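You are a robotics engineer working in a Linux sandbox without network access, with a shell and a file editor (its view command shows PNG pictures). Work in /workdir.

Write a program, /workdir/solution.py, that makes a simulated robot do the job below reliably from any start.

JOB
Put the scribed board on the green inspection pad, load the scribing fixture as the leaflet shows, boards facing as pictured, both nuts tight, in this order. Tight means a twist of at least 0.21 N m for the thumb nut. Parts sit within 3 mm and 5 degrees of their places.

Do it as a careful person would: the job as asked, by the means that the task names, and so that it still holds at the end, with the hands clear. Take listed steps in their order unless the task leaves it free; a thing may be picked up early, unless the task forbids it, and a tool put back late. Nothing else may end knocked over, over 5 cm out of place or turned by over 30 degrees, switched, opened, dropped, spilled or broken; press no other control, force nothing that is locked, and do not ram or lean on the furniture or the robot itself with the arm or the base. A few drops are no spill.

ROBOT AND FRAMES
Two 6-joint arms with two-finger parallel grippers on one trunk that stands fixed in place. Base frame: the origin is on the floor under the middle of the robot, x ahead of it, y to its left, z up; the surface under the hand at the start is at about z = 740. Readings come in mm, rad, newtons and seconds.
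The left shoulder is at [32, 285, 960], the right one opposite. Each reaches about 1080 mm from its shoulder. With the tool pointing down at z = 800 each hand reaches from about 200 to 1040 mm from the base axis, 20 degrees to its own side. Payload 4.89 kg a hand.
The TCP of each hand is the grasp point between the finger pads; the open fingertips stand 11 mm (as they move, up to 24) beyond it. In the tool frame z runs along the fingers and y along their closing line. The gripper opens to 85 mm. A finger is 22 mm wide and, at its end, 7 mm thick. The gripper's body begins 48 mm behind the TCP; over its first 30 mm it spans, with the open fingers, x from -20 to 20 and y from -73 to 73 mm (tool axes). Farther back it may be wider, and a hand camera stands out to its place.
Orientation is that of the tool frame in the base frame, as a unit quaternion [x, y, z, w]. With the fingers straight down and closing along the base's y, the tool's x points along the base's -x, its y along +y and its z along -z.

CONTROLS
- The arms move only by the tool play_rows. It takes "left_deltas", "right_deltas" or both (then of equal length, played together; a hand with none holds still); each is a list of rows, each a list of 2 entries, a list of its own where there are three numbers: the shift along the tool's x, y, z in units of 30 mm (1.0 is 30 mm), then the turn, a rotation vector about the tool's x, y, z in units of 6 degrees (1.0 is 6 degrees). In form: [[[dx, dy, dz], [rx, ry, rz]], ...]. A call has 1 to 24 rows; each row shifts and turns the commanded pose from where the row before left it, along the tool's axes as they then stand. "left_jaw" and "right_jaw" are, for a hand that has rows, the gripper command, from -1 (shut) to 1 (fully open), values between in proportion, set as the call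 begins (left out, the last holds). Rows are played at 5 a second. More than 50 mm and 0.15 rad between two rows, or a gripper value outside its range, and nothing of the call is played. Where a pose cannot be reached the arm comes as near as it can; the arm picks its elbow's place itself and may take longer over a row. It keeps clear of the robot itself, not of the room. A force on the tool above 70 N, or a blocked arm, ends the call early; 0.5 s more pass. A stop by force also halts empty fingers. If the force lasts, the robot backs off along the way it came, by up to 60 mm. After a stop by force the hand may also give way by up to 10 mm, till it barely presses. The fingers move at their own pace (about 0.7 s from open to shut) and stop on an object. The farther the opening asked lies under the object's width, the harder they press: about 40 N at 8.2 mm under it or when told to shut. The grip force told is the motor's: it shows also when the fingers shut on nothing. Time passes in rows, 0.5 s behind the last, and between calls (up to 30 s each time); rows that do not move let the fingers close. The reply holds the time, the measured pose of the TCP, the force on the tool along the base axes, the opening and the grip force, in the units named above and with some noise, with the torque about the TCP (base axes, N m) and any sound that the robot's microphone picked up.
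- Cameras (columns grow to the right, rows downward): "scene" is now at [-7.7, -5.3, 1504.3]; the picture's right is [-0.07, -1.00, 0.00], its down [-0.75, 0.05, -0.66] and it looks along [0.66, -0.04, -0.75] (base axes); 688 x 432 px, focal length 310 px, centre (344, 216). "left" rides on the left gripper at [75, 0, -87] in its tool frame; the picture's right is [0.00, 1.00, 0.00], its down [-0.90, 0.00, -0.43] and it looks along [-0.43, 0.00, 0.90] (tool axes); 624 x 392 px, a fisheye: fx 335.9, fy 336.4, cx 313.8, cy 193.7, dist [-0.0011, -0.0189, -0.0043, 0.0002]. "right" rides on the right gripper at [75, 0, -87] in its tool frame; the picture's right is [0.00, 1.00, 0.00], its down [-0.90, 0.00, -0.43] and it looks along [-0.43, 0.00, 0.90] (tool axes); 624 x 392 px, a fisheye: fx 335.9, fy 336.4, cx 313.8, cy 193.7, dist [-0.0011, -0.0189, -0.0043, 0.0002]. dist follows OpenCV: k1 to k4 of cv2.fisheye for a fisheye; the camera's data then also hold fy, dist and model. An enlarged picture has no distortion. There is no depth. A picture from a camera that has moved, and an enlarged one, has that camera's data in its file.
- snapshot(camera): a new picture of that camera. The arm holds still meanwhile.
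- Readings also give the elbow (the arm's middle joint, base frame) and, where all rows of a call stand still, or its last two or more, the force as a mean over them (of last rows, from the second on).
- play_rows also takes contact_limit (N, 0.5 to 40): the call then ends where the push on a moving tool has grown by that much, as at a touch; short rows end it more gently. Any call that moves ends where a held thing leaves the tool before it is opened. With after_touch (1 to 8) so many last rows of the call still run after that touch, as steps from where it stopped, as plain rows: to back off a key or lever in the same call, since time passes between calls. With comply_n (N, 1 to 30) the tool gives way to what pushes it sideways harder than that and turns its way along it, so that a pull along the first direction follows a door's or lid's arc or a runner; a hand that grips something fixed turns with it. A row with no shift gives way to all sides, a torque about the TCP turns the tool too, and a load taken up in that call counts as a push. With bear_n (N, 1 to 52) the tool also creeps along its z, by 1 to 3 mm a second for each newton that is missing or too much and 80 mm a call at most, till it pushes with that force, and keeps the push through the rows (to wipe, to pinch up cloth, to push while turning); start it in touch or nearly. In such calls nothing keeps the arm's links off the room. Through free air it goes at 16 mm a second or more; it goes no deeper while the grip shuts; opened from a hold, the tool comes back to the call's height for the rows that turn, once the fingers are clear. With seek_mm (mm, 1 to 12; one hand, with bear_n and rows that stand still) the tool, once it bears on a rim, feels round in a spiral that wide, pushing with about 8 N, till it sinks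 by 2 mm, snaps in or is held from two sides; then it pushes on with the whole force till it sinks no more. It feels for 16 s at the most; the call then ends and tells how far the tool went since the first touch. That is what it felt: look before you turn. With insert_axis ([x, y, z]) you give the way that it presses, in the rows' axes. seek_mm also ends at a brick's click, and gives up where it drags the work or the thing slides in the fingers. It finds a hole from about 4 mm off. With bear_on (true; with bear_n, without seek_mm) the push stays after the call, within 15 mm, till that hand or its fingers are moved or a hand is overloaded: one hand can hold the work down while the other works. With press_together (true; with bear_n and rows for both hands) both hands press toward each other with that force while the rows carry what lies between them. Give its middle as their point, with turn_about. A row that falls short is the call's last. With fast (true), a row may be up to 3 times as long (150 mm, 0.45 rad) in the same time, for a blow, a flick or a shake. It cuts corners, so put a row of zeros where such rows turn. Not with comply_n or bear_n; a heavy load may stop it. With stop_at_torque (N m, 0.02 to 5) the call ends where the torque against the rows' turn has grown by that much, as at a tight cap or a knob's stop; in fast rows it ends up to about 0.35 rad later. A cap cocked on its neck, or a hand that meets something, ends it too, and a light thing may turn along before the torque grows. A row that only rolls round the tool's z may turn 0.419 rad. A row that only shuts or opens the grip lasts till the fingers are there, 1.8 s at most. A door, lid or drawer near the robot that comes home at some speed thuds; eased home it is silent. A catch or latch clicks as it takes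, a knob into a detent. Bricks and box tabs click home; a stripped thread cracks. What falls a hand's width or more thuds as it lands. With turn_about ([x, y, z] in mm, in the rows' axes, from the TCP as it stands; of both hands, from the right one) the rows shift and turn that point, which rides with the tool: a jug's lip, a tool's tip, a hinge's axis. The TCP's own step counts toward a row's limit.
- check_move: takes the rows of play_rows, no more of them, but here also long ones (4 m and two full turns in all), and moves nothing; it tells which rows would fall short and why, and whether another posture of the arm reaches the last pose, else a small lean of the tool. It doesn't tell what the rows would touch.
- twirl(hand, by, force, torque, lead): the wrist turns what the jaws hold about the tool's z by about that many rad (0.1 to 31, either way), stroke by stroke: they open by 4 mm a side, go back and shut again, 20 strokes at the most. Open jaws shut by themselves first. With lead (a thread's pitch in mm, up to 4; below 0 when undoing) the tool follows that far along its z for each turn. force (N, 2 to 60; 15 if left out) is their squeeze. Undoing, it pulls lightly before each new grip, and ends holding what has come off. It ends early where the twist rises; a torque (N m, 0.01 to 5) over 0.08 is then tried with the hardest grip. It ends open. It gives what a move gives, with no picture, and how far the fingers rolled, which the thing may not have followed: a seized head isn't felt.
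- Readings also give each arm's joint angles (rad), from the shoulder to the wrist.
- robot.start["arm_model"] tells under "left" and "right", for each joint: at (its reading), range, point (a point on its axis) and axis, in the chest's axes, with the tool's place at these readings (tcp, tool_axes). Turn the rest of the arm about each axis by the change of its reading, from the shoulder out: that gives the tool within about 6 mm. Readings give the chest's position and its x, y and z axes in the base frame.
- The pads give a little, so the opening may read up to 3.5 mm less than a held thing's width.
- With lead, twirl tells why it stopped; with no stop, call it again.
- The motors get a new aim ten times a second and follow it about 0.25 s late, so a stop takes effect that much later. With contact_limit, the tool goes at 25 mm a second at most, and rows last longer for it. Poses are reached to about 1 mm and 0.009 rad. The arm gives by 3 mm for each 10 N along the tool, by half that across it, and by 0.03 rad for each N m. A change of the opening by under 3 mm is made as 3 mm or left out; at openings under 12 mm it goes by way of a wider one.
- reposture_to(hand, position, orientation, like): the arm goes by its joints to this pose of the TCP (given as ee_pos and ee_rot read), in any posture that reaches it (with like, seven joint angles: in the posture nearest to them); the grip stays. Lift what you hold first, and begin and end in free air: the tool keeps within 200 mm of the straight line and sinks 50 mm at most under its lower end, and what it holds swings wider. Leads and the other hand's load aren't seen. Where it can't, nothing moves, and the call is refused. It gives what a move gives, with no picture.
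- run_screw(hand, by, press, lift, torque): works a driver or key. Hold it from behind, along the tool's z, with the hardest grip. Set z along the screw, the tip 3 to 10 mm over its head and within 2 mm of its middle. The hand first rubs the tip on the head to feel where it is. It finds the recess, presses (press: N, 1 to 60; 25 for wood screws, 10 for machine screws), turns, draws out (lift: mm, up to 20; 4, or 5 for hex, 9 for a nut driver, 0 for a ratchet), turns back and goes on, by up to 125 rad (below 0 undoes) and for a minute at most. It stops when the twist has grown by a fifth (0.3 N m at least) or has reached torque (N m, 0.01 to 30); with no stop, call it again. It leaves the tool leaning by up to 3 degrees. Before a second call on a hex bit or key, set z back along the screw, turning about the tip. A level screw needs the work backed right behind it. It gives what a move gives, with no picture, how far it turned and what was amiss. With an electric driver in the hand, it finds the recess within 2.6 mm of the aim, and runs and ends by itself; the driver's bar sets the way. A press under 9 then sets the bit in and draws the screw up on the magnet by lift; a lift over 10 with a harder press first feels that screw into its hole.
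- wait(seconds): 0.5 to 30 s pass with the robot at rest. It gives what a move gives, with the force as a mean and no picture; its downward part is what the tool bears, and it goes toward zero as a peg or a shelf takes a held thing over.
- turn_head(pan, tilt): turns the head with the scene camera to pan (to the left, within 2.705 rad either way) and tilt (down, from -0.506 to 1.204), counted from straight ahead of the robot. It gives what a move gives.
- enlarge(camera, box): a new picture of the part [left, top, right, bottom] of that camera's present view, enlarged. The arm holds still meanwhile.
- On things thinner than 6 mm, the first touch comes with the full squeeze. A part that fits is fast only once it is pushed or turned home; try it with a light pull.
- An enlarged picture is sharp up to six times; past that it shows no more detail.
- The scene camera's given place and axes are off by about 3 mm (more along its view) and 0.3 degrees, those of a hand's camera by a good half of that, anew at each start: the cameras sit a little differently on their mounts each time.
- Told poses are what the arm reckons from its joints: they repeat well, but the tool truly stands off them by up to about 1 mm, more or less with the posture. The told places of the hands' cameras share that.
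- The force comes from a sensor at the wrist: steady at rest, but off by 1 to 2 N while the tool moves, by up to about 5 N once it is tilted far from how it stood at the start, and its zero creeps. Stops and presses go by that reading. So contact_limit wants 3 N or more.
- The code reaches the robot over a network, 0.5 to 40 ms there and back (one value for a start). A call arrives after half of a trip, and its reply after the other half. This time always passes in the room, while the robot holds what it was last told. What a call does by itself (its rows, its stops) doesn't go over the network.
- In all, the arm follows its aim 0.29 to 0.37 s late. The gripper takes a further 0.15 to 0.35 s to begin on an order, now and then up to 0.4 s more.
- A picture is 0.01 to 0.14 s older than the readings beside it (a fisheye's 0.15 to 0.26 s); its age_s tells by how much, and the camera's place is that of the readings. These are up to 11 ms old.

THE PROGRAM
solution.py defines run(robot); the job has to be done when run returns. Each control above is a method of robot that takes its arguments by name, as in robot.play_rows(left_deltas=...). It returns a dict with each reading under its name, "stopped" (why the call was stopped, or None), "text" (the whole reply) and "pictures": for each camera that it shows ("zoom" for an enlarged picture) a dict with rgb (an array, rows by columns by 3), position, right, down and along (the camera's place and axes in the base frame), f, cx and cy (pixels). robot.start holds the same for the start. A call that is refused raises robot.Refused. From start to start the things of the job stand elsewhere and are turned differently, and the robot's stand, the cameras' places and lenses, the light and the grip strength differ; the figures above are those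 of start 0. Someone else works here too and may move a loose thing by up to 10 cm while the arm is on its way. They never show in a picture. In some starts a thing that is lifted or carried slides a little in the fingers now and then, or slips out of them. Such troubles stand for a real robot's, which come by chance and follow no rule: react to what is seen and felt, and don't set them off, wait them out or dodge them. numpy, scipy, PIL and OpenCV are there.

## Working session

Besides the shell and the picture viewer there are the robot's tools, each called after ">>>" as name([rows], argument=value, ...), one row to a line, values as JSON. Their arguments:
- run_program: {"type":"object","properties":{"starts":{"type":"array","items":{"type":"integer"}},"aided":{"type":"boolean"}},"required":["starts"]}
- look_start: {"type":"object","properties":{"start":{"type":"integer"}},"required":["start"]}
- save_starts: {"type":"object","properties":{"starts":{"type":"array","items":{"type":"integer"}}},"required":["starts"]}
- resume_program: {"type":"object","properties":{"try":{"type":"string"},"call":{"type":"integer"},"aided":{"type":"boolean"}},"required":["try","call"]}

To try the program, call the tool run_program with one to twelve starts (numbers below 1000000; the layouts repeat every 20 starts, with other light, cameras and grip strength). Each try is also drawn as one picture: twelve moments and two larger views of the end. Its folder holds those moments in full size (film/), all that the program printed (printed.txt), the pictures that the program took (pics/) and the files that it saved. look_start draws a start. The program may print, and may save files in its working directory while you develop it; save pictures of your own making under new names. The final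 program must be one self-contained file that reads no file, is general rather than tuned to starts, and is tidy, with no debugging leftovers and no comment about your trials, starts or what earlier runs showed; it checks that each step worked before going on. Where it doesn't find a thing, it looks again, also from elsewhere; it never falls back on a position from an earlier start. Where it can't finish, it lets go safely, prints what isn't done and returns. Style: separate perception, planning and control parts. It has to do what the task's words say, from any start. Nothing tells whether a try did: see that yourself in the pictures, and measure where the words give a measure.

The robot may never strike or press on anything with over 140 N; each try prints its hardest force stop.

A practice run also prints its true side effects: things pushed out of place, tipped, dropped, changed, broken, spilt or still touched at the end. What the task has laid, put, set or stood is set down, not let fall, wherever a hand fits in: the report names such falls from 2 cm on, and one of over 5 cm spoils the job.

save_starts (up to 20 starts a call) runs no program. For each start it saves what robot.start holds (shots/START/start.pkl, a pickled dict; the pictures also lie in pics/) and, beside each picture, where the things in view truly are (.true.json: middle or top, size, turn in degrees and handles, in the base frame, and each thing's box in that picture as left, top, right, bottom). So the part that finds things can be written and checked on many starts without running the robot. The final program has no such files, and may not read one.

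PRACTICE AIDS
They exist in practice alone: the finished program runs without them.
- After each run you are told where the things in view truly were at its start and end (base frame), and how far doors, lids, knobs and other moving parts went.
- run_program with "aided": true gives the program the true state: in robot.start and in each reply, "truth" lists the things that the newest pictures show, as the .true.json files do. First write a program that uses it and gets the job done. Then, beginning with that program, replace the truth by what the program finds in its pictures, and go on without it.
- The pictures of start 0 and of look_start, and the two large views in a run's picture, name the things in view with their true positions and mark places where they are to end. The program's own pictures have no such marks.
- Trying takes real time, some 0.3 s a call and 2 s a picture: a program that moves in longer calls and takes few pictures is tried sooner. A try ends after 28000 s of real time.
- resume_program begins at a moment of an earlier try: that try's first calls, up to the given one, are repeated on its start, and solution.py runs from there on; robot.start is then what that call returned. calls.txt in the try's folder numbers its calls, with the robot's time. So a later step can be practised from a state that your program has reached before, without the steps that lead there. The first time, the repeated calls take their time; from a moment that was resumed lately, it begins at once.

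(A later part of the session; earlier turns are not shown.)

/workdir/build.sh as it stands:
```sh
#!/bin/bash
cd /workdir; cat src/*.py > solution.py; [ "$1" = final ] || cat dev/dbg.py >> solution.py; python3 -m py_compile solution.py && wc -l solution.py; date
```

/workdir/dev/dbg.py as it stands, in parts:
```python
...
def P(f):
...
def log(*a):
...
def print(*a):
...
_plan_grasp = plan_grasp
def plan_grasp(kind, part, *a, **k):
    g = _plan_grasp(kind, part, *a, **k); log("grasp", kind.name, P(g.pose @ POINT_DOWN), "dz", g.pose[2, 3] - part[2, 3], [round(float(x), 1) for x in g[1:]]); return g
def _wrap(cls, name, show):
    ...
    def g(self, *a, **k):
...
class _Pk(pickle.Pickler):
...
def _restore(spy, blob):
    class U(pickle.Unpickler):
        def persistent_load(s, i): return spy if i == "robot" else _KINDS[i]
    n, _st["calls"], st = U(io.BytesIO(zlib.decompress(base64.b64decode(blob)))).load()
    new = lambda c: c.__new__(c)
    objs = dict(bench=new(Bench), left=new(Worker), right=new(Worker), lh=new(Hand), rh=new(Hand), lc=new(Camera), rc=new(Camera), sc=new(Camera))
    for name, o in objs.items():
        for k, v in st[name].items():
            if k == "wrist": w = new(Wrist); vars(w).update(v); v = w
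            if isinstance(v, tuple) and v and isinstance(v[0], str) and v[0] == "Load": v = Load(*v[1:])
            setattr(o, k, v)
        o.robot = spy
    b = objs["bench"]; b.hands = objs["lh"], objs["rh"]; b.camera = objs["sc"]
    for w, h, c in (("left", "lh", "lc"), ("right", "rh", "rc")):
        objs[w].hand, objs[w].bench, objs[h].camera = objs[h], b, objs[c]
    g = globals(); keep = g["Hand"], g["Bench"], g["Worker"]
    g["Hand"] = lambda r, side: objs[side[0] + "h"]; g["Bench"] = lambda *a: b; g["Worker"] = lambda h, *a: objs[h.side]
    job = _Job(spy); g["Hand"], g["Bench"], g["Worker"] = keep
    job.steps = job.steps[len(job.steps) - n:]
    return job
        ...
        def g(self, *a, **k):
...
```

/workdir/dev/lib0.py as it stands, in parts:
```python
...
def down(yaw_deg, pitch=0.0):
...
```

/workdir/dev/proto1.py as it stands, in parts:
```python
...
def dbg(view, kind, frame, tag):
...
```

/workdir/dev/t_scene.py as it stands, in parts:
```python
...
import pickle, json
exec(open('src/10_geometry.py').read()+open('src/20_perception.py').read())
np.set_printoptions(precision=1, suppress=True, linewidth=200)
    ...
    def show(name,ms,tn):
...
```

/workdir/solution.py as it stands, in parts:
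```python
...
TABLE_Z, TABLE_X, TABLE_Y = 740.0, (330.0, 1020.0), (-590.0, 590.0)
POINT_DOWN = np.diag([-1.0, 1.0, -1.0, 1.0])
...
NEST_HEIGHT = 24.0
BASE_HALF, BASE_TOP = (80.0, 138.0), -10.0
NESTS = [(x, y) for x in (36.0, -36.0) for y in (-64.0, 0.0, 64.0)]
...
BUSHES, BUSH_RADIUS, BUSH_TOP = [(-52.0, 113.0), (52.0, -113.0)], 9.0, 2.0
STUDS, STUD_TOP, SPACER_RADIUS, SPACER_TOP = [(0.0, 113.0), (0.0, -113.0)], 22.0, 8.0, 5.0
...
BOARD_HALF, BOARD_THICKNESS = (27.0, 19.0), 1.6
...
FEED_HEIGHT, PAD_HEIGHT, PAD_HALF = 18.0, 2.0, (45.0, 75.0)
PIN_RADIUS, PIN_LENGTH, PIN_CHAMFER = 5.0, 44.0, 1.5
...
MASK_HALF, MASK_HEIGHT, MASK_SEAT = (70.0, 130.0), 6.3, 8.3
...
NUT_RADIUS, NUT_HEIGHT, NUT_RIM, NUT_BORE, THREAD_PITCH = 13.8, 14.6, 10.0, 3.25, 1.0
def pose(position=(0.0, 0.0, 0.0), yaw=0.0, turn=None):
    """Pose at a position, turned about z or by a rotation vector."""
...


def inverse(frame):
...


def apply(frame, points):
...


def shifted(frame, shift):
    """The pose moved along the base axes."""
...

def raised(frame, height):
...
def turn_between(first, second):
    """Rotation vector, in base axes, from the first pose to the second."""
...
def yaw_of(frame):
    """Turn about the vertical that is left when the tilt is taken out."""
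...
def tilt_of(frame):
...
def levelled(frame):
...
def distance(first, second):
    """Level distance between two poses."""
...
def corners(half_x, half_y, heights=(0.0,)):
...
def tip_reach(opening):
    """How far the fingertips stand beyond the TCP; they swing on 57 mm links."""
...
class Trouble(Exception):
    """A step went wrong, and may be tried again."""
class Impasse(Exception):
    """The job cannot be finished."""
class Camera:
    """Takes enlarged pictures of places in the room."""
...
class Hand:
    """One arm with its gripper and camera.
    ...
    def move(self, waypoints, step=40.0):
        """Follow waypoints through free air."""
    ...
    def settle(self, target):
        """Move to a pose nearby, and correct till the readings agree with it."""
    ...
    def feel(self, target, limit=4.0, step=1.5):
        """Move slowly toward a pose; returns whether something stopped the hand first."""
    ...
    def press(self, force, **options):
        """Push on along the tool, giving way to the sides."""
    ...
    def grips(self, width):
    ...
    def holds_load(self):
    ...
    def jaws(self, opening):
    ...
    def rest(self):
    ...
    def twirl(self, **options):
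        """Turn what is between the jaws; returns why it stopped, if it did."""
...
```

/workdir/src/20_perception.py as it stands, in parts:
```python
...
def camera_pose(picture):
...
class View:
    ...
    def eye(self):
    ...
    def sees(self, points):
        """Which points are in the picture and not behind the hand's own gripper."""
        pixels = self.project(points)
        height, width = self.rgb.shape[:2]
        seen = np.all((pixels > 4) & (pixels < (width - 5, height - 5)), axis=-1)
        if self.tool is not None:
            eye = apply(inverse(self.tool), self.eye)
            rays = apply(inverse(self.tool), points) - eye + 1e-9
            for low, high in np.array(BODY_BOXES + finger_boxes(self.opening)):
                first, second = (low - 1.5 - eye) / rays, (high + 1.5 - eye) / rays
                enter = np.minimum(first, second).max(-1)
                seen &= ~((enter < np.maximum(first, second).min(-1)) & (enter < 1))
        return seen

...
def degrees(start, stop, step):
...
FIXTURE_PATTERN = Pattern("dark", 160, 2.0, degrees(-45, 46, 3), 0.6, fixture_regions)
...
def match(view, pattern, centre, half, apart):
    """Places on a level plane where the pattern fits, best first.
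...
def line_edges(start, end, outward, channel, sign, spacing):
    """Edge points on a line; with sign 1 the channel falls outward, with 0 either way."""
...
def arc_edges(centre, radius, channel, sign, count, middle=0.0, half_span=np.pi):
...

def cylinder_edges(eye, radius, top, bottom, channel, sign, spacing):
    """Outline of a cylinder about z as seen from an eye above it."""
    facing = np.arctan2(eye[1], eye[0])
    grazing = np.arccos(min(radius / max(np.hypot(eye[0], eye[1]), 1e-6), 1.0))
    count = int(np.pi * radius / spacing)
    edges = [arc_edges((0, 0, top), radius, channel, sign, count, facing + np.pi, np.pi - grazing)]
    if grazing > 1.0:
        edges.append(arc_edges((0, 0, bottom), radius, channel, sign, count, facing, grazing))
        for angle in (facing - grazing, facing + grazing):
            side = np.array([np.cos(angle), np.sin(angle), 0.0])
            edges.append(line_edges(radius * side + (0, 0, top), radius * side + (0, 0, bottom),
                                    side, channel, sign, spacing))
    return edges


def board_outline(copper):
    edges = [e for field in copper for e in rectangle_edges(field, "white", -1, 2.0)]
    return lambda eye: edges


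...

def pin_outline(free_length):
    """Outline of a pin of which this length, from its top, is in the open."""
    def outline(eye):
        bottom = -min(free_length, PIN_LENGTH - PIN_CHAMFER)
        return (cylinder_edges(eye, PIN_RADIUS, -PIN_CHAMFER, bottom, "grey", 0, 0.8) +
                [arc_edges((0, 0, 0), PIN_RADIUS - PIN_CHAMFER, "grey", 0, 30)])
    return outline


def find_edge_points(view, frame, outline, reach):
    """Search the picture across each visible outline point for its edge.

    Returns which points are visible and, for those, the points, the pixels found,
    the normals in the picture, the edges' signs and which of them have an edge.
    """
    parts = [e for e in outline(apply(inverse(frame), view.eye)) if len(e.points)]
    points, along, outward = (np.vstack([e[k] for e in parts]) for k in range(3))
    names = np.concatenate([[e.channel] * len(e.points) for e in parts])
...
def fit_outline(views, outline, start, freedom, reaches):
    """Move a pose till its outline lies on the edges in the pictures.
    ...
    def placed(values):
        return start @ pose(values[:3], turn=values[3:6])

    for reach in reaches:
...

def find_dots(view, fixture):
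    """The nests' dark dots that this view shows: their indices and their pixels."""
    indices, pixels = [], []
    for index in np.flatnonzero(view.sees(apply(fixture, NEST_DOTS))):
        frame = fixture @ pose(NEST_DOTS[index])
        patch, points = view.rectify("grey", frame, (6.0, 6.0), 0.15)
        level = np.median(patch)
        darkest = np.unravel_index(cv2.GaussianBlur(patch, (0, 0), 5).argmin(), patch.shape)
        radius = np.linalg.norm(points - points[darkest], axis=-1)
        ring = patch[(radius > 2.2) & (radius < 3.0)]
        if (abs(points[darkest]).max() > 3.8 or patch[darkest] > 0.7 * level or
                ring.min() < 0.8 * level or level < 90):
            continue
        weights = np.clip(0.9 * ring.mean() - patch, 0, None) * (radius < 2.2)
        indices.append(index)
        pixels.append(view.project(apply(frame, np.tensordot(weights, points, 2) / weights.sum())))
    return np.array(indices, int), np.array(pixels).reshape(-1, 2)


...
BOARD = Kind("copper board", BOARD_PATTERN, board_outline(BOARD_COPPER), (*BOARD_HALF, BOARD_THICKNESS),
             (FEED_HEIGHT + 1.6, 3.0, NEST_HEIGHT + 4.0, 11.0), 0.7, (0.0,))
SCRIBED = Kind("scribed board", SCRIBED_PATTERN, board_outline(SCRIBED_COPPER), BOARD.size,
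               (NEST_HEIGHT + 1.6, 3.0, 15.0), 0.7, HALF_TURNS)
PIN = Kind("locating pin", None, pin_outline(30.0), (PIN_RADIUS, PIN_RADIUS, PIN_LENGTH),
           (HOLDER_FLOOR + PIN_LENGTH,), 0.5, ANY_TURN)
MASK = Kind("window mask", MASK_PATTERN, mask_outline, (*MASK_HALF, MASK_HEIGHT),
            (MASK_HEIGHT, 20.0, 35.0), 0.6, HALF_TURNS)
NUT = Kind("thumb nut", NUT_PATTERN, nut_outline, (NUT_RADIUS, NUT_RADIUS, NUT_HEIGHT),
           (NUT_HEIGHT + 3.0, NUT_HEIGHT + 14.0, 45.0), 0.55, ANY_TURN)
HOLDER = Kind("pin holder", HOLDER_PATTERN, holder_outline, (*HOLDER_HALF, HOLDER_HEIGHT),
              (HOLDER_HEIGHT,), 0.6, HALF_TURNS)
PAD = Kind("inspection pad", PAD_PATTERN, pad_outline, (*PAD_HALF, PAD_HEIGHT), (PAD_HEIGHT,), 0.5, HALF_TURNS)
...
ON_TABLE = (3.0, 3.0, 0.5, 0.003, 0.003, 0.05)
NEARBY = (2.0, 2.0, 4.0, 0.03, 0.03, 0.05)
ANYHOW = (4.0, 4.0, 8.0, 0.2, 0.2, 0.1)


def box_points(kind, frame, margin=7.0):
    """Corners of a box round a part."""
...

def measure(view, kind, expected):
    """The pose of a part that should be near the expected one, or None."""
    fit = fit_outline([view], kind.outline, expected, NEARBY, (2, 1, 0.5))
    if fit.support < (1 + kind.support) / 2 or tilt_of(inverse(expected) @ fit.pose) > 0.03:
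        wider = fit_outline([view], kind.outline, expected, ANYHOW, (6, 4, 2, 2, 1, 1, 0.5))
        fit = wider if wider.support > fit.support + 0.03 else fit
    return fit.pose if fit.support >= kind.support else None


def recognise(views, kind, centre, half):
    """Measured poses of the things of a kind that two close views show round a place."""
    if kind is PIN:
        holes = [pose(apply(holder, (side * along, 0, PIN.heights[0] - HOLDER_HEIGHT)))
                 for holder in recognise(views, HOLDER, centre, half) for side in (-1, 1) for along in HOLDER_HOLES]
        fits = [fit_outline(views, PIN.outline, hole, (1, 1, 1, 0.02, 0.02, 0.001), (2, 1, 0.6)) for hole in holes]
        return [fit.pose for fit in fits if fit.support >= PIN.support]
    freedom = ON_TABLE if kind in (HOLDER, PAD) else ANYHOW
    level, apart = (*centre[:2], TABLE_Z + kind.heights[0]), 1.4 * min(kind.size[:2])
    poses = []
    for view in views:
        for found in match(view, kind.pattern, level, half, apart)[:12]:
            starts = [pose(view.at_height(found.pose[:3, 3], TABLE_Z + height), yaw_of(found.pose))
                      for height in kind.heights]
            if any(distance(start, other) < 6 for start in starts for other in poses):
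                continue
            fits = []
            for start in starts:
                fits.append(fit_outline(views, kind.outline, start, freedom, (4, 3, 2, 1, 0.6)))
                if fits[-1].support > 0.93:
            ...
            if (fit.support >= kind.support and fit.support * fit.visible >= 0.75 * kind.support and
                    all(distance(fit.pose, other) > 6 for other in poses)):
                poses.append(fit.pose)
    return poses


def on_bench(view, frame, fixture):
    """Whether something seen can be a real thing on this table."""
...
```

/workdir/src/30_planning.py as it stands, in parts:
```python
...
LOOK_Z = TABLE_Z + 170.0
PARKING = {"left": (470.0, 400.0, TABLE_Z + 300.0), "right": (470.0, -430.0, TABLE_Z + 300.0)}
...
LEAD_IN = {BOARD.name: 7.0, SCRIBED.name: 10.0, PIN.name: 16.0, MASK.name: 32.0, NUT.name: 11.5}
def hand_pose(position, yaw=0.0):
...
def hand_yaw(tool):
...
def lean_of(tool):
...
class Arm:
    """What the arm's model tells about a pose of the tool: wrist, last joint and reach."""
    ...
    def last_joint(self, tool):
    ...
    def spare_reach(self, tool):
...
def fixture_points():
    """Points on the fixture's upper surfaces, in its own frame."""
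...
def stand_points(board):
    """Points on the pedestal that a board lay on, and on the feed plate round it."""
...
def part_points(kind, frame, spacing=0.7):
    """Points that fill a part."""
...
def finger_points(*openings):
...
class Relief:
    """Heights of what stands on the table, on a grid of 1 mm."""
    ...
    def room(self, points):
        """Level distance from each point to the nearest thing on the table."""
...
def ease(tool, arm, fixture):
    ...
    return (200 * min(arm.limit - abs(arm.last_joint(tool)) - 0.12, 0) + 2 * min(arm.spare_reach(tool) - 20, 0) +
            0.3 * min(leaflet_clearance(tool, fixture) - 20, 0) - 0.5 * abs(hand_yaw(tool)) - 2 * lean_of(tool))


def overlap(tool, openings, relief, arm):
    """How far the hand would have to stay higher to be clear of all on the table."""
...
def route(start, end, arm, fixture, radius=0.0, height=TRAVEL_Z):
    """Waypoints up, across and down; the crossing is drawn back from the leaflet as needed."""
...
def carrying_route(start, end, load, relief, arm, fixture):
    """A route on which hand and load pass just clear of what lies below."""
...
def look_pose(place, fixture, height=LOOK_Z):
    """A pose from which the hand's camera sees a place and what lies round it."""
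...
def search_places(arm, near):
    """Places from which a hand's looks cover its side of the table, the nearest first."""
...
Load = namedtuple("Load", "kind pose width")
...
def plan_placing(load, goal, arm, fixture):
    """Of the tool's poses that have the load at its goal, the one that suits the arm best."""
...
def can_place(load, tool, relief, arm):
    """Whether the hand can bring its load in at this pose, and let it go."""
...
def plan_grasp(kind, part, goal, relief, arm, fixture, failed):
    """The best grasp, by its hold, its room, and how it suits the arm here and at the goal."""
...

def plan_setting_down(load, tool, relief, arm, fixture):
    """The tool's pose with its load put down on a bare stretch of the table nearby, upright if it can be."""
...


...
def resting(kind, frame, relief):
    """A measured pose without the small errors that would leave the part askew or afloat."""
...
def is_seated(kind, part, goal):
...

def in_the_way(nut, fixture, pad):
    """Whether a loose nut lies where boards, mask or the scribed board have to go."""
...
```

```bash
cd /workdir && cat > src/50_task.py <<'E'
# =============================================================================
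# The job
# =============================================================================

ATTEMPTS = 8
# The twist asked of each call that turns a nut; the later ones suit a weak grip.
TWISTS = (0.3,) * 4 + (0.26,) * 2 + (0.23,) * 2


class Bench:
    """What is known of the work place: the fixture, and where the other things were last seen."""

    def __init__(self, robot, hands):
        self.robot, self.hands = robot, hands
        self.camera = Camera(robot, "scene")
        self.fixture = None
        self.seen = {kind.name: [] for kind in KINDS}
        self.placed = []
        self.stands = []

    def park(self, but=None):
        for hand in self.hands:
            parked = hand_pose(PARKING[hand.side])
            if hand is not but and not np.allclose(hand.aim, parked):
                hand.move(route(hand.aim, parked, hand.arm, self.fixture))

    def survey(self, kinds):
        """Look over the whole table with the head's camera, the hands out of the way."""
        self.park()
        self.robot.turn_head(pan=0.0, tilt=0.85)
        self.camera.lens = self.robot.snapshot(camera="scene")["pictures"]["scene"]
        half = np.ptp(TABLE_X) / 2, np.ptp(TABLE_Y) / 6
        centres = [np.array([np.mean(TABLE_X), np.mean(TABLE_Y) + side * 2 * half[1], TABLE_Z]) for side in (0, -1, 1)]
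        views = [self.camera.view(camera_pose(self.camera.lens), centre + corners(half[0], half[1] + 70))
                 for centre in centres]

        def matches(pattern, height, apart):
            found = [(item, view) for view, centre in zip(views, centres)
                     for item in match(view, pattern, centre + (0, 0, height), np.add(half, 10), apart)]
            return sorted(found, key=lambda pair: -pair[0].score)

        if self.fixture is None:
            found = matches(FIXTURE_PATTERN, NEST_HEIGHT, 100)
            if not found:
                raise Trouble("the fixture is not in sight")
            self.fixture = found[0][0].pose
        for kind in kinds:
            poses = []
            for item, view in matches(kind.pattern, kind.heights[0], 1.4 * min(kind.size[:2])):
                if (on_bench(view, item.pose, self.fixture) and not self.is_fitting(kind, item.pose) and
                        all(distance(item.pose, other) > min(kind.size[:2]) for other in poses)):
                    poses.append(item.pose)
            self.seen[kind.name] = poses[:len(NESTS) + 2] if kind in (BOARD, NUT) else poses[:1]

    def is_fitting(self, kind, frame):
        """Whether what was seen from afar is a part already in its place, or a bush taken for a nut."""
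        known = [part for other, part in self.placed if other is kind]
        if kind is NUT:
            known += [self.fixture @ pose((*bush, 0)) for bush in BUSHES]
        return any(distance(frame, part) < 22 for part in known)

    def note(self, views, kind, place, half):
        """Replace what was known of a kind round a place by what close views show."""
        found = [frame for frame in recognise(views, kind, place, (half, half))
                 if on_bench(views[0], frame, self.fixture) and
                 not any(other is kind and is_same(kind, frame, part) for other, part in self.placed)]
        kept = [frame for frame in self.seen[kind.name]
                if np.abs(frame[:2, 3] - place[:2]).max() > half - 30 and
                all(distance(frame, other) > 30 for other in found)]
        self.seen[kind.name] = found + kept
        return found

    def forget(self, kind, frame):
        self.seen[kind.name] = [other for other in self.seen[kind.name] if distance(other, frame) > 8]

    def book(self, kind, goal, part):
        """Record that a part rests at a goal, or with None that there is none."""
        self.placed = [(other, frame) for other, frame in self.placed
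                       if other is not kind or distance(frame, goal) > 8]
        if part is not None:
            self.forget(kind, part)
            self.placed.append((kind, part))

    def relief(self, but=None):
        things = self.placed + [(kind, frame) for kind in KINDS for frame in self.seen[kind.name] if frame is not but]
        return Relief(np.vstack([apply(self.fixture, fixture_points())] + [part_points(*thing) for thing in things] +
                                [stand_points(board) for board in self.stands]))


class Worker:
    """One hand's skills. Its fixture is the fixture's pose as this hand reckons it."""

    def __init__(self, hand, bench):
        self.hand, self.bench = hand, bench
        self.fixture = None
        self.tried = []

    def travel(self, target):
        """Go to a pose, the other hand out of the way; a load is carried slowly."""
        hand, bench = self.hand, self.bench
        bench.park(but=hand)
        if hand.load is None:
            hand.move(route(hand.aim, target, hand.arm, bench.fixture))
        else:
            hand.move(carrying_route(hand.aim, target, hand.load, bench.relief(), hand.arm, bench.fixture), 20.0)

    def calibrate(self):
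        """Measure the fixture and the camera's mounting from the nests' dots and one touch."""
        hand, fixture, views = self.hand, self.bench.fixture, []
        hand.jaws(85)
        for position, yaw in (((-10, 0, 150), 0.0), ((-10, 0, 130), 1.3), ((-10, 0, 130), -1.3),
                              ((-10, -80, 110), 0.0), ((-10, 80, 110), 0.0), ((-10, 0, 90), 0.0)):
            self.travel(fixture @ hand_pose(position, yaw))
            views.append(hand.view(apply(fixture, corners(75, 100))))
        found = [locate_fixture(view, fixture) for view in views]
        if any(frame is None for frame in found):
            raise Trouble("the fixture is not where it seemed to be")
        sightings = [(view, *find_dots(view, frame)) for view, frame in zip(views, found)]
        if min(len(indices) for _, indices, _ in sightings) < 5:
            raise Trouble("the nests do not show clearly")
        mount, fixture, _ = calibrate(sightings, found[0])
        bare = np.bincount(sightings[-1][1] // 3, minlength=len(NESTS))
        hand.jaws(14)
        spot = fixture @ hand_pose((*NESTS[len(NESTS) - 1 - bare[::-1].argmax()], tip_reach(14)))
        self.travel(raised(spot, 10))
        touched = hand.feel(raised(spot, -6), step=1.0)
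        hand.rest()
        height = hand.pose[2, 3] - tip_reach(hand.opening)
        hand.move([raised(hand.aim, 30)])
        mount, fixture, miss = calibrate(sightings, raised(fixture, height - fixture[2, 3]))
        if not touched or miss > 0.5:
            raise Trouble("the fixture could not be measured")
        hand.camera.mount = mount
        self.fixture = self.bench.fixture = fixture

    # ---- Finding

    def look(self, kind, place, half=120.0):
        """Look round a place for loose things of a kind, and at what lies next to them."""
        hand, bench = self.hand, self.bench
        if hand.opening < 80:
            hand.jaws(85)
        sides = [look_pose(place + (0, y, 0), self.fixture, LOOK_Z + 40 * (kind is MASK)) for y in (-40, 40)]
        views = []
        for tool in sorted(sides, key=lambda tool: distance(tool, hand.pose)):
            self.travel(tool)
            views.append(hand.view(place + corners(*2 * [half + 0.5 * max(kind.size[:2]) + 40 * (kind is PIN)])))
        found = bench.note(views, kind, place, half)
        for other in (HOLDER, MASK, NUT):
            close = [frame for frame in bench.seen[other.name]
                     if any(distance(frame, part) < max(other.size) + 60 for part in found)]
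            if other is not kind and close:
                for frame in recognise(views, other, close[0][:3, 3], (30, 30))[:1]:
                    bench.forget(other, close[0])
                    bench.seen[other.name].insert(0, frame)
        return sorted(found, key=lambda frame: distance(frame, pose(place)))

    def places_to_look(self, kind):
        clues = (PIN, HOLDER) if kind is PIN else (kind,)
        start = self.hand.pose[:3, 3]
        for survey in (False, True):
            if survey:
                self.bench.survey(clues[-1:])
            yield from [frame[:3, 3] for clue in clues for frame in self.bench.seen[clue.name]]
        yield from search_places(self.hand.arm, start)

    def find(self, kind):
        for place in self.places_to_look(kind):
            if self.hand.arm.spare_reach(look_pose(place, self.fixture)) > 20:
                found = self.look(kind, place)
                if found:
                    return found[0]
        raise Impasse(f"no {kind.name} can be found")

    def inspect(self, kind, expected, guided=False):
        return measure(self.hand.view(box_points(kind, expected)), kind, expected, guided)

    def stand_over(self, goal):
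        """Bring the open hand to where its camera has a place in close view."""
        hand = self.hand
        if distance(hand.pose, goal) > 25 or hand.pose[2, 3] - goal[2, 3] > 75 or lean_of(hand.pose) > 0.1:
            self.travel(hand_pose(goal[:3, 3] + (0, 0, 60)))

    def confirm(self, kind, goal):
        """Look whether a part rests at its goal, and book the finding."""
        if self.hand.opening < 2 * min(kind.size[:2]) + 8 and kind is not MASK:
            self.hand.jaws(85)
        self.stand_over(goal)
        part = self.inspect(kind, goal, guided=True)
        seated = part is not None and is_seated(kind, part, goal)
        self.bench.book(kind, goal, part if seated else None)
        if part is not None and not seated:
            self.bench.forget(kind, part)
            self.bench.seen[kind.name].insert(0, part)
        return seated

    # ---- Picking and placing

    def pick(self, kind, seen, goal):
        hand, bench = self.hand, self.bench
        relief = bench.relief(but=seen)
        part = resting(kind, seen, relief)
        grasp = plan_grasp(kind, part, goal, relief, hand.arm, self.fixture, self.tried)
        if grasp is None:
            raise Trouble(f"the {kind.name} lies so that it cannot be gripped")
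        self.tried.append(grasp.pose)
        way_in, hover = approach(kind, part, grasp)
        hand.jaws(grasp.opening)
        self.travel(shifted(grasp.pose, -hover * way_in))
        closer = self.inspect(kind, part)
        if closer is None or distance(closer, part) > 5:
            raise Trouble(f"the {kind.name} is no longer where it was")
        closer = levelled(closer) if tilt_of(closer) < 0.07 else closer
        target = closer @ inverse(part) @ grasp.pose
        hand.settle(shifted(target, -hover * way_in))
        hand.feel(shifted(target, -4 * grasp.touch * way_in), step=3.0)
        if grasp.touch:
            hand.feel(shifted(target, 4 * way_in), limit=3.0, step=1.0)
        if hand.pose[2, 3] - target[2, 3] > 5:
            raise Trouble(f"the fingers do not get down to the {kind.name}")
        hand.jaws(grasp.width - (5 if kind in (BOARD, SCRIBED) else 12))
        if not hand.grips(grasp.width):
            raise Trouble(f"the {kind.name} is not between the fingers")
        hand.load = as_held(kind, inverse(hand.pose) @ closer, grasp.width)
        bench.forget(kind, seen)
        if kind is BOARD and on_stand(closer, self.fixture):
            bench.stands.append(closer)
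        hand.move([raised(hand.aim, 18)], 4.5)

    def take(self, kind, goal):
        """Get a part into the hand the way its goal needs it, putting it down in between if need be."""
        hand = self.hand
        for _ in range(4):
            self.pick(kind, self.find(kind), goal)
            if can_place(hand.load, plan_placing(hand.load, goal, hand.arm, self.fixture),
                         self.bench.relief(), hand.arm):
                return self.check_load()
            self.set_aside()
        raise Trouble(f"the {kind.name} cannot be gripped the right way")

    def check_load(self):
        """Measure anew how the load sits in the fingers; returns its pose in the room."""
        hand, kind = self.hand, self.hand.load.kind
        part = self.inspect(kind, hand.pose @ hand.load.pose, guided=True) if hand.holds_load() else None
        if part is None:
            raise Trouble(f"the {kind.name} is not held as it should be")
        hand.load = hand.load._replace(pose=inverse(hand.pose) @ part)
        return part

    def lower(self, goal, slack):
        """Bring the load down to its goal; returns whether it got there, but for some slack in height."""
        hand = self.hand
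        lead_in = LEAD_IN[hand.load.kind.name]
        above = raised(plan_placing(hand.load, goal, hand.arm, self.fixture), lead_in + 8)
        if distance(hand.pose, above) > 10 or np.linalg.norm(turn_between(hand.pose, above)) > 0.2:
            self.travel(above)
        else:
            hand.move([above], 5.0)
        self.check_load()
        target = plan_placing(hand.load, goal, hand.arm, self.fixture)
        if not can_place(hand.load, target, self.bench.relief(), hand.arm):
            raise Trouble(f"the {hand.load.kind.name} has to be gripped anew")
        hand.settle(raised(target, lead_in))
        hand.feel(raised(target, -1.5), limit=5.0, step=1.0)
        hand.rest()
        for options in ({"comply_n": 2}, {"comply_n": 2}, {"seek_mm": 4}):
            if hand.pose[2, 3] - target[2, 3] < slack or not hand.holds_load() or lean_of(target) > 0.2:
                break
            hand.press(6, **options)
        return self.check_load()[2, 3] - goal[2, 3] < slack + 0.5

    def place(self, goal, slack):
        if not any(self.lower(goal, slack) for _ in range(3)):
            raise Trouble(f"the {self.hand.load.kind.name} does not go into its place")

    def let_go(self):
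        """Open and draw back, noting where the load was last."""
        hand = self.hand
        if hand.load:
            self.bench.seen[hand.load.kind.name].insert(0, hand.pose @ hand.load.pose)
        hand.jaws(min(max(hand.opening, hand.load.width if hand.load else 0) + 11, 85))
        hand.load = None
        hand.move([raised(hand.aim, 30)], 8.0)

    def set_aside(self):
        """Put the load down on a bare stretch of the table."""
        hand = self.hand
        target = plan_setting_down(hand.load, hand.pose, self.bench.relief(), hand.arm, self.fixture)
        self.travel(raised(target, 22))
        hand.settle(raised(target, 15))
        hand.feel(raised(target, -12), step=1.5)
        self.let_go()

    def recover(self):
        """Get the hand empty and clear after a mishap."""
        hand = self.hand
        hand.rest()
        hand.aim = hand.pose
        if hand.holds_load():
            self.set_aside()
        else:
            self.let_go()

    def persist(self, action, is_done=lambda: False):
        """Try a step till it works."""
        self.tried = []
        for attempt in range(ATTEMPTS):
            try:
                if attempt:
                    self.recover()
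                return (attempt and is_done()) or action()
            except Trouble as trouble:
                print(f"Trying again: {trouble}")
                last = trouble
        raise Impasse(last)

    def fetch(self, kind, goal, slack=1.5):
        def once():
            self.take(kind, goal)
            self.place(goal, slack)
            self.let_go()
            if not self.confirm(kind, goal):
                raise Trouble(f"the {kind.name} does not rest in its place")
        self.persist(once, lambda: self.confirm(kind, goal))

    # ---- Nuts

    def nut_height(self, seat):
        """How high a nut on a stud stands over its seat, or None if the stud has none."""
        hand = self.hand
        if hand.opening < 2 * NUT_RADIUS + 10:
            hand.jaws(2 * NUT_RADIUS + 13)
        self.stand_over(seat)
        view = hand.view(box_points(NUT, raised(seat, 6), 12))
        found = [measure(view, NUT, raised(seat, height), guided=True) for height in (0, 5, 10)]
        heights = [nut[2, 3] - seat[2, 3] for nut in found if nut is not None and distance(nut, seat) < 3]
        return np.median(heights) if heights else None

    def turn_nut(self, seat, angle, twist):
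        """Centre the fingers on the nut of a stud and turn it; returns whether the twist was reached."""
        hand, height = self.hand, self.nut_height(seat)
        if height is None:
            self.bench.seen[NUT.name].insert(0, seat)
            raise Trouble("the thumb nut is not on its stud")
        tips = raised(seat, height - NUT_HEIGHT + 3.5)[:3, 3]
        target = hand_pose(tips + (0, 0, tip_reach(2 * NUT_RADIUS)), hand_yaw(hand.pose))
        hand.settle(raised(target, max(hand.pose[2, 3] - target[2, 3], 0)))
        hand.feel(target, step=3.0)
        stopped = hand.twirl(by=angle, force=15, torque=twist, lead=THREAD_PITCH * np.sign(angle))
        return "torque asked" in (stopped or "")

    def tighten(self, seat):
        """Run the nut on a stud down till it is tight on its seat; one that binds is backed off first."""
        for twist in TWISTS:
            if self.turn_nut(seat, 15, twist):
                self.let_go()
                if self.confirm(NUT, seat):
                    return
                self.turn_nut(seat, -2 * np.pi, 2 * twist)
        raise Trouble("the thumb nut does not come tight")

    def fit_nut(self, seat):
        def once():
            if self.nut_height(seat) is None:
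                start = raised(seat, STUD_TOP - MASK_SEAT - 6.5)
                self.take(NUT, start)
                self.place(start, 4.0)
                self.hand.load = None
                self.hand.twirl(by=9, force=15, torque=TWISTS[0], lead=THREAD_PITCH)
            self.tighten(seat)
        self.persist(once)


class Job:
    """The steps of the job: boards with the left hand, all else with the right."""

    def __init__(self, robot):
        hands = Hand(robot, "left"), Hand(robot, "right")
        self.bench = Bench(robot, hands)
        self.left, self.right = (Worker(hand, self.bench) for hand in hands)
        self.loaded = []
        self.steps = [("measuring the fixture", self.prepare),
                      ("clearing loose nuts away", self.clear_nuts),
                      ("the scribed board on the pad", self.unload),
                      ("six boards in the nests", self.load_boards),
                      ("two pins in the bushes", self.insert_pins),
                      ("the mask on the pins", self.lay_mask),
                      ("both nuts tight", self.fit_nuts),
                      ("a last look at the scribed board", self.unload)]

    def prepare(self):
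        self.left.persist(lambda: self.bench.survey((BOARD, SCRIBED, MASK, NUT, HOLDER, PAD)))
        for worker in (self.left, self.right):
            worker.persist(worker.calibrate)

    def clear_nuts(self):
        worker = self.right
        pad = worker.persist(lambda: worker.find(PAD))

        def clear_one():
            nuts = [nut for nut in worker.look(NUT, apply(worker.fixture, (-20, 0, -NEST_HEIGHT)), 170)
                    if in_the_way(nut, worker.fixture, pad)]
            if nuts:
                worker.pick(NUT, nuts[0], nuts[0])
                worker.set_aside()
            return bool(nuts)

        for _ in range(ATTEMPTS):
            if not worker.persist(clear_one):
                return
        raise Impasse("a thumb nut stays in the way")

    def unload(self):
        worker = self.left
        for _ in range(3):
            goal = raised(worker.persist(lambda: worker.find(PAD)), BOARD_THICKNESS)
            if worker.persist(lambda: worker.confirm(SCRIBED, goal)):
                return
            worker.fetch(SCRIBED, goal, slack=7.0)
        raise Impasse("the scribed board does not stay on the pad")

    def worker_for(self, kind):
        return self.left if kind is BOARD else self.right

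    def load(self, kind, seats):
        """Bring parts to their seats in the fixture, then check all that has been loaded so far."""
        missing, checker = [(kind, pose(seat)) for seat in seats], self.worker_for(kind)
        self.loaded += missing
        for _ in range(3):
            for part, seat in missing:
                worker = self.worker_for(part)
                worker.fetch(part, worker.fixture @ seat)
            missing = [(part, seat) for part, seat in self.loaded[::-1]
                       if not checker.persist(lambda: checker.confirm(part, checker.fixture @ seat))]
            if not missing:
                return
        raise Impasse(f"a {missing[0][0].name} does not stay in its place")

    def load_boards(self):
        self.load(BOARD, [(*nest, BOARD_THICKNESS) for nest in NESTS])

    def insert_pins(self):
        self.load(PIN, [(*bush, BASE_TOP + PIN_LENGTH) for bush in BUSHES])

    def lay_mask(self):
        self.right.fetch(MASK, self.right.fixture @ pose((0, 0, MASK_SEAT)))

    def fit_nuts(self):
        """Fit both nuts, and go over the first again once the second has drawn the mask down."""
        for stud in STUDS + STUDS[:1]:
            self.right.fit_nut(self.right.fixture @ pose((*stud, MASK_SEAT + NUT_HEIGHT)))

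    def run(self):
        while self.steps:
            self.steps[0][1]()
            self.steps.pop(0)

    def stand_clear(self):
        for worker in (self.left, self.right):
            if worker.hand.load:
                worker.recover()
        self.bench.park()


def run(robot):
    job = Job(robot)
    try:
        job.run()
    except (Impasse, Trouble, robot.Refused) as reason:
        print(f"Stopped: {reason}. Not done: {'; '.join(name for name, _ in job.steps)}.")
    try:
        job.stand_clear()
    except (Trouble, robot.Refused) as reason:
        print(f"The hands are not parked: {reason}")
E
python3 - <<'E'
p='src/30_planning.py'; s=open(p).read()
s=s.replace('''def plan_setting_down(''','''def approach(kind, part, grasp):
    """The direction in which the fingers come down beside a part, and from how far back."""
    closing = grasp.pose[:3, 1]
    way_in = closing * closing[2] - (0, 0, 1)
    way_in /= np.linalg.norm(way_in)
    tips = apply(grasp.pose, finger_points(grasp.width))
    return way_in, (part_points(kind, part, 5.0)[:, 2].max() + 12 - tips[:, 2].min()) / -way_in[2]


def as_held(kind, part, width):
    """The load of a hand; a round part's frame is spun to have its y along the closing line."""
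    return Load(kind, part @ pose(yaw=-np.arctan2(*part[1, :2]) * (kind in (PIN, NUT))), width)


def plan_setting_down(''')
s=s.replace('''def in_the_way(''','''def is_same(kind, seen, known):
    """Whether what is seen from afar is a part whose pose is known."""
    return distance(seen, known) < 4 and abs(seen[2, 3] - known[2, 3]) < 5 and tilt_of(inverse(known) @ seen) < 0.09


def on_stand(board, fixture):
    """Whether a board lies on one of the feed plate's pedestals."""
    return (tilt_of(board) < 0.07 and abs(board[2, 3] - TABLE_Z - FEED_HEIGHT - BOARD_THICKNESS) < 2.5 and
            distance(board, fixture) > 180)


def in_the_way(''')
s=s.replace("def is_same(kind, seen, known)","def is_same(seen, known)")
s=s.replace('''- 0.5 * abs(hand_yaw(tool)) - 2 * lean_of(tool))''','''- 0.5 * abs(hand_yaw(tool)) - 2 * lean_of(tool) +
            5 * min(tool[2, 0], 0))''')
open(p,'w').write(s)
p='src/50_task.py'; s=open(p).read()
s=s.replace("is_same(kind, frame, part)","is_same(frame, part)")
open(p,'w').write(s)

p='src/20_perception.py'; s=open(p).read()
s=s.replace('''                first, second = (low - 1.5 - eye) / rays, (high + 1.5 - eye) / rays''','''                first, second = (low - (1.5, 0.5, 1.5) - eye) / rays, (high + (1.5, 0.5, 1.5) - eye) / rays''')
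a=s.index('def cylinder_edges'); b=s.index('def board_outline')
s=s[:a]+'''def cylinder_edges(eye, radius, top, bottom, channel, sign, spacing):
    """Outline of a cylinder about z as seen from an eye: upper end, lower end and sides."""
    facing = np.arctan2(eye[1], eye[0])
    grazing = np.arccos(min(radius / max(np.hypot(eye[0], eye[1]), 1e-6), 1.0))
    edges = []
    for end, way in ((top, 1), (bottom, -1)):
        in_sight = way * (eye[2] - end) > 0
        middle, half_span = (facing + np.pi, np.pi - grazing) if in_sight else (facing, grazing)
        count = int(2 * half_span * radius / spacing) * (in_sight or grazing > 1.0)
        arc = arc_edges((0, 0, end), radius, channel, sign, count, middle, half_span)
        edges.append(arc._replace(outward=arc.outward + (0, 0, way)))
    for angle in (facing - grazing, facing + grazing) * (grazing > 1.0):
        side = np.array([np.cos(angle), np.sin(angle), 0.0])
        edges.append(line_edges(radius * side + (0, 0, top), radius * side + (0, 0, bottom),
                                side, channel, sign, spacing))
    return edges


'''+s[b:]
s=s.replace("* (in_sight or grazing > 1.0)","* int(in_sight or grazing > 1.0)").replace("(facing - grazing, facing + grazing) * (grazing > 1.0)","(facing - grazing, facing + grazing) * int(grazing > 1.0)")
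a=s.index('def pin_outline'); b=s.index('def find_edge_points')
s=s[:a]+'''def pin_outline(eye):
    """The chamfered head and the upper flanks; the mirror-like rest shows no dependable edges."""
    flanks = cylinder_edges(eye, PIN_RADIUS, -PIN_CHAMFER, -28.0, "grey", 0, 2.0)[2:]
    return flanks + [arc_edges((0, 0, -PIN_CHAMFER), PIN_RADIUS, "grey", 0, 36),
                     arc_edges((0, 0, 0), PIN_RADIUS - PIN_CHAMFER, "grey", 0, 36)]


'''+s[b:]
s=s.replace('''def find_dots(''','''def locate_fixture(view, rough):
    """The fixture's pose as one close view shows it, or None."""
    pattern = FIXTURE_PATTERN._replace(step=1.0, yaws=yaw_of(rough) + degrees(-4, 5, 1), least=0.4)
    return next((found.pose for found in match(view, pattern, rough[:3, 3], (30, 30), 100)), None)


def find_dots(''')
s=s.replace("None, pin_outline(30.0),","None, pin_outline,")
s=s.replace('''HALF_TURNS)

# How far a pose''','''HALF_TURNS)
KINDS = (BOARD, SCRIBED, PIN, MASK, NUT, HOLDER, PAD)

# How far a pose''')
s=s.replace('''ANYHOW = (4.0, 4.0, 8.0, 0.2, 0.2, 0.1)
''','''ANYHOW = (4.0, 4.0, 8.0, 0.2, 0.2, 0.1)
SLIDING = (0.5, 1.0, 5.0, 0.01, 0.01, 0.01)
''')
a=s.index('def measure('); b=s.index('def recognise')
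s=s[:a]+'''def measure(view, kind, expected, guided=False):
    """The pose of a part that should be near the expected one, or None.

    A pin shows too little to tell all of its pose: it either stands on something
    or, guided by the fingers or a bush, can only be off along its length.
    """
    if kind is PIN:
        fit = fit_outline([view], kind.outline, expected, SLIDING if guided else ON_TABLE, (3, 2, 1, 0.5))
    else:
        fit = fit_outline([view], kind.outline, expected, NEARBY, (2, 1, 0.5))
        if fit.support < (1 + kind.support) / 2 or tilt_of(inverse(expected) @ fit.pose) > 0.03:
            wider = fit_outline([view], kind.outline, expected, ANYHOW, (6, 4, 2, 2, 1, 1, 0.5))
            fit = wider if wider.support > fit.support + 0.03 else fit
    return fit.pose if fit.support >= kind.support else None


'''+s[b:]
s=s.replace("for holder in recognise(views, HOLDER, centre, half) for side","for holder in recognise(views, HOLDER, centre, half)[:1] for side")
s=s.replace('''    poses = []
    for view in views:
        for found in match(view, kind.pattern, level, half, apart)[:12]:''','''    kept = []
    for view in views:
        for found in match(view, kind.pattern, level, half, apart)[:12]:''')
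s=s.replace('''            if any(distance(start, other) < 6 for start in starts for other in poses):''','''            if any(distance(start, other.pose) < 6 for start in starts for other in kept):''')
s=s.replace('''                    all(distance(fit.pose, other) > 6 for other in poses)):
                poses.append(fit.pose)
    return poses
''','''                    all(distance(fit.pose, other.pose) > 6 for other in kept)):
                kept.append(fit)
    return [fit.pose for fit in sorted(kept, key=lambda fit: -fit.support * fit.visible)]
''')
open(p,'w').write(s)

p='dev/dbg.py'; s=open(p).read()
s=s.replace('"wrist"','"arm"').replace("new(Wrist)","new(Arm)")
s=s.replace('''g = _plan_grasp(kind, part, *a, **k); log("grasp", kind.name, P(g.pose @ POINT_DOWN), "dz", g.pose[2, 3] - part[2, 3], [round(float(x), 1) for x in g[1:]]); return g''',
'''t = _time.process_time(); g = _plan_grasp(kind, part, *a, **k)
    log("grasp", kind.name, P(part), *(("->", P(g.pose @ POINT_DOWN), "dz", g.pose[2, 3] - part[2, 3], [round(float(x), 1) for x in g[1:]], "ov", overlap(g.pose, g[1:3], a[1], a[2])) if g else ()), "cpu", _time.process_time() - t); return g''')
s=s.replace('''    return st
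def _checkpoint''','''    st["loaded"] = job.loaded
    return st
def _checkpoint''').replace('''    job.steps = job.steps[len(job.steps) - n:]''','''    job.steps = job.steps[len(job.steps) - n:]; job.loaded = st["loaded"]''')
open(p,'w').write(s)
E
./build.sh; cat > dev/t_arm.py <<'E'
import sys,os,pickle,numpy as np
os.chdir('/workdir/out'); sys.path.insert(0,'/workdir')
from solution import *
import builtins; print=builtins.print
s=pickle.load(open('/workdir/shots/0/start.pkl','rb'))
rng=np.random.default_rng(0)
for side in ('left','right'):
    m=s['arm_model'][side]; arm=Arm(m,np.array(s['chest position'])); print({k:np.round(v,3) for k,v in vars(arm).items()})
    tool=pose(np.add(m['tcp'],s['chest position'])); tool[:3,:3]=np.transpose(m['tool_axes'])
    for t in range(6):
        d=rng.uniform(-1,1,7)*[.6,.4,0,.5,.5,.6,2.5]; T=np.eye(4)
        for j in range(7):
            p=np.add(m['point'][j],s['chest position']); T=T@pose(p)@pose(turn=np.array(m['axis'][j])*d[j])@pose(-p)
        print(round(m['at'][6]+d[6],3),round(arm.last_joint(T@tool),3),round(lean_of(T@tool),2),round(arm.spare_reach(T@tool)),round(m['at'][3]+d[3],2))
E
python3 dev/t_arm.py
```

```text
1772 solution.py
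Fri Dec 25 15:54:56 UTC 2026
{'base': array([ 60. , 420. , 959.9]), 'back': np.float64(-242.031), 'link': np.float64(99.934), 'offset': np.float64(-134.028), 'reach': np.float64(816.981), 'sense': np.float64(1.0), 'limit': np.float64(3.054), 'zero': np.float64(-0.0)}
0.739 0.739 1.06 152 1.25
-2.126 -2.126 0.93 383 2.05
-2.152 -2.153 0.09 295 1.78
2.61 2.61 0.69 318 1.85
0.333 0.333 0.46 250 1.63
-0.685 -0.685 0.57 423 2.17
{'base': array([  60. , -420. ,  959.9]), 'back': np.float64(-242.07), 'link': np.float64(100.013), 'offset': np.float64(134.007), 'reach': np.float64(816.974), 'sense': np.float64(-1.0), 'limit': np.float64(3.054), 'zero': np.float64(-0.0)}
-1.967 -1.967 0.55 409 2.13
-1.636 -1.636 1.06 404 2.12
-1.934 -1.934 0.38 161 1.29
-1.86 -1.86 0.91 198 1.44
0.714 0.714 0.8 430 2.19
1.541 1.542 0.62 365 2.0
```

>>> run_program(starts=[5,16,14])

```text
start 5: the program ran to its end; ended at 1105 s after 533 calls; force stops 0; side effects: none; picture: runs/016_start5/film.png
truly, at the start (base frame, mm): scribed board middle [629.0, -20.0, 765.0], turned -90.0 degrees; green inspection pad top [515.0, -20.0, 742.0], turned 90.0 degrees; small copper board middle [619.0, 363.0, 759.0], turned -87.0 degrees; small copper board middle [620.0, 299.0, 759.0], turned 89.0 degrees; small copper board middle [620.0, 235.0, 759.0], turned -92.0 degrees; small copper board middle [547.0, 363.0, 759.0], turned 94.0 degrees; small copper board middle [548.0, 299.0, 759.0], turned -88.0 degrees; small copper board middle [548.0, 235.0, 759.0], turned 88.0 degrees; window mask middle [759.0, -395.0, 755.0], turned -43.0 degrees; locating pin middle [524.0, -175.0, 766.0], turned 91.0 degrees; locating pin middle [525.0, -220.0, 766.0], turned 91.0 degrees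; thumb nut middle [645.0, -141.0, 761.0], turned 116.0 degrees; thumb nut middle [460.0, -211.0, 747.0], turned -58.0 degrees; feed plate middle [584.0, 299.0, 749.0], turned -89.0 degrees; pin holder middle [525.0, -247.0, 748.0], turned -89.0 degrees; leaflet middle [897.0, -23.0, 873.0], turned -89.0 degrees
truly, at the end (base frame, mm): scribed board middle [515.0, -21.0, 743.0], turned 91.0 degrees; green inspection pad top [515.0, -20.0, 742.0], turned 90.0 degrees; small copper board middle [629.0, 44.0, 765.0], turned -90.0 degrees; small copper board middle [701.0, -20.0, 765.0], turned -90.0 degrees; small copper board middle [629.0, -84.0, 765.0], turned -90.0 degrees; small copper board middle [629.0, -20.0, 765.0], turned -90.0 degrees; small copper board middle [701.0, -84.0, 765.0], turned -90.0 degrees; small copper board middle [701.0, 44.0, 765.0], turned -90.0 degrees; window mask middle [665.0, -20.0, 780.0], turned 90.0 degrees; locating pin middle [717.0, -133.0, 776.0], turned 91.0 degrees; locating pin middle [613.0, 93.0, 776.0], turned 91.0 degrees; thumb nut middle [665.0, -133.0, 779.0], turned 3.0 degrees; thumb nut middle [665.0, 93.0, 779.0], turned -166.0 degrees; feed plate middle [584.0, 299.0, 749.0], turned -89.0 degrees; pin holder middle [525.0, -247.0, 748.0], turned -89.0 degrees
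#98 Trying again: the scribed board is no longer where it was

start 16: the program ran to its end; ended at 936 s after 576 calls; force stops 0; side effects: none; picture: runs/016_start16/film.png
truly, at the start (base frame, mm): scribed board middle [679.0, 30.0, 765.0], turned -90.0 degrees; green inspection pad top [565.0, 30.0, 742.0], turned 90.0 degrees; small copper board middle [672.0, 382.0, 759.0], turned -88.0 degrees; small copper board middle [672.0, 318.0, 759.0], turned 88.0 degrees; small copper board middle [672.0, 254.0, 759.0], turned -93.0 degrees; small copper board middle [600.0, 381.0, 759.0], turned 93.0 degrees; small copper board middle [600.0, 317.0, 759.0], turned -89.0 degrees; small copper board middle [600.0, 253.0, 759.0], turned 87.0 degrees; window mask middle [791.0, -375.0, 755.0], turned 20.0 degrees; locating pin middle [476.0, -115.0, 766.0], turned 81.0 degrees; locating pin middle [469.0, -159.0, 766.0], turned 81.0 degrees; thumb nut middle [580.0, -340.0, 747.0], turned -106.0 degrees; thumb nut middle [624.0, -82.0, 752.0], turned -52.0 degrees; pin holder middle [465.0, -186.0, 748.0], turned -99.0 degrees; feed plate middle [636.0, 317.0, 749.0], turned -90.0 degrees
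truly, at the end (base frame, mm): scribed board middle [565.0, 29.0, 743.0], turned -90.0 degrees; green inspection pad top [565.0, 30.0, 742.0], turned 90.0 degrees; small copper board middle [679.0, 94.0, 765.0], turned -90.0 degrees; small copper board middle [751.0, 30.0, 765.0], turned -90.0 degrees; small copper board middle [679.0, -34.0, 765.0], turned -90.0 degrees; small copper board middle [679.0, 30.0, 765.0], turned -90.0 degrees; small copper board middle [751.0, -34.0, 765.0], turned -90.0 degrees; small copper board middle [751.0, 94.0, 765.0], turned -90.0 degrees; window mask middle [715.0, 30.0, 781.0], turned -90.0 degrees; locating pin middle [767.0, -83.0, 776.0], turned 80.0 degrees; locating pin middle [663.0, 143.0, 776.0], turned 81.0 degrees; thumb nut middle [715.0, 143.0, 779.0], turned 150.0 degrees; thumb nut middle [624.0, -82.0, 752.0], turned -52.0 degrees; feed plate middle [636.0, 317.0, 749.0], turned -90.0 degrees; pin holder middle [465.0, -186.0, 748.0], turned -99.0 degrees; red board pack middle [625.0, -720.0, 750.0], turned -94.0 degrees
#457 Trying again: the thumb nut is no longer where it was
#474 Trying again: the thumb nut is no longer where it was
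#491 Trying again: the thumb nut is no longer where it was
#507 Trying again: the thumb nut is no longer where it was
#524 Trying again: the thumb nut is no longer where it was
#541 Trying again: the thumb nut is no longer where it was
#558 Trying again: the thumb nut is no longer where it was
#575 Trying again: the thumb nut is no longer where it was
#575 Stopped: the thumb nut is no longer where it was. Not done: both nuts tight; a last look at the scribed board.

start 14: the program ran to its end; ended at 1057 s after 519 calls; force stops 0; side effects: none; picture: runs/016_start14/film.png
truly, at the start (base frame, mm): scribed board middle [629.0, -20.0, 765.0], turned -90.0 degrees; green inspection pad top [515.0, -20.0, 742.0], turned 90.0 degrees; small copper board middle [682.0, 390.0, 759.0], turned -76.0 degrees; small copper board middle [695.0, 327.0, 759.0], turned 100.0 degrees; small copper board middle [708.0, 265.0, 759.0], turned -81.0 degrees; small copper board middle [612.0, 375.0, 759.0], turned 105.0 degrees; small copper board middle [625.0, 313.0, 759.0], turned -77.0 degrees; small copper board middle [638.0, 250.0, 759.0], turned 99.0 degrees; window mask middle [755.0, -405.0, 755.0], turned 135.0 degrees; locating pin middle [462.0, -133.0, 766.0], turned 86.0 degrees; locating pin middle [459.0, -178.0, 766.0], turned 86.0 degrees; thumb nut middle [456.0, -351.0, 747.0], turned 75.0 degrees; thumb nut middle [692.0, -157.0, 761.0], turned 44.0 degrees; pin holder middle [457.0, -205.0, 748.0], turned -94.0 degrees; feed plate middle [660.0, 320.0, 749.0], turned -78.0 degrees
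truly, at the end (base frame, mm): scribed board middle [515.0, -21.0, 743.0], turned -89.0 degrees; green inspection pad top [515.0, -20.0, 742.0], turned 90.0 degrees; small copper board middle [629.0, 44.0, 765.0], turned -90.0 degrees; small copper board middle [629.0, -20.0, 765.0], turned -90.0 degrees; small copper board middle [629.0, -84.0, 765.0], turned -90.0 degrees; small copper board middle [701.0, -84.0, 765.0], turned -90.0 degrees; small copper board middle [701.0, -20.0, 765.0], turned -90.0 degrees; small copper board middle [701.0, 44.0, 765.0], turned -90.0 degrees; window mask middle [666.0, -20.0, 780.0], turned 90.0 degrees; locating pin middle [717.0, -133.0, 776.0], turned 85.0 degrees; locating pin middle [613.0, 93.0, 776.0], turned 84.0 degrees; thumb nut middle [665.0, -133.0, 779.0], turned -4.0 degrees; thumb nut middle [665.0, 93.0, 779.0], turned -64.0 degrees; feed plate middle [660.0, 320.0, 749.0], turned -78.0 degrees; pin holder middle [457.0, -205.0, 748.0], turned -94.0 degrees
```

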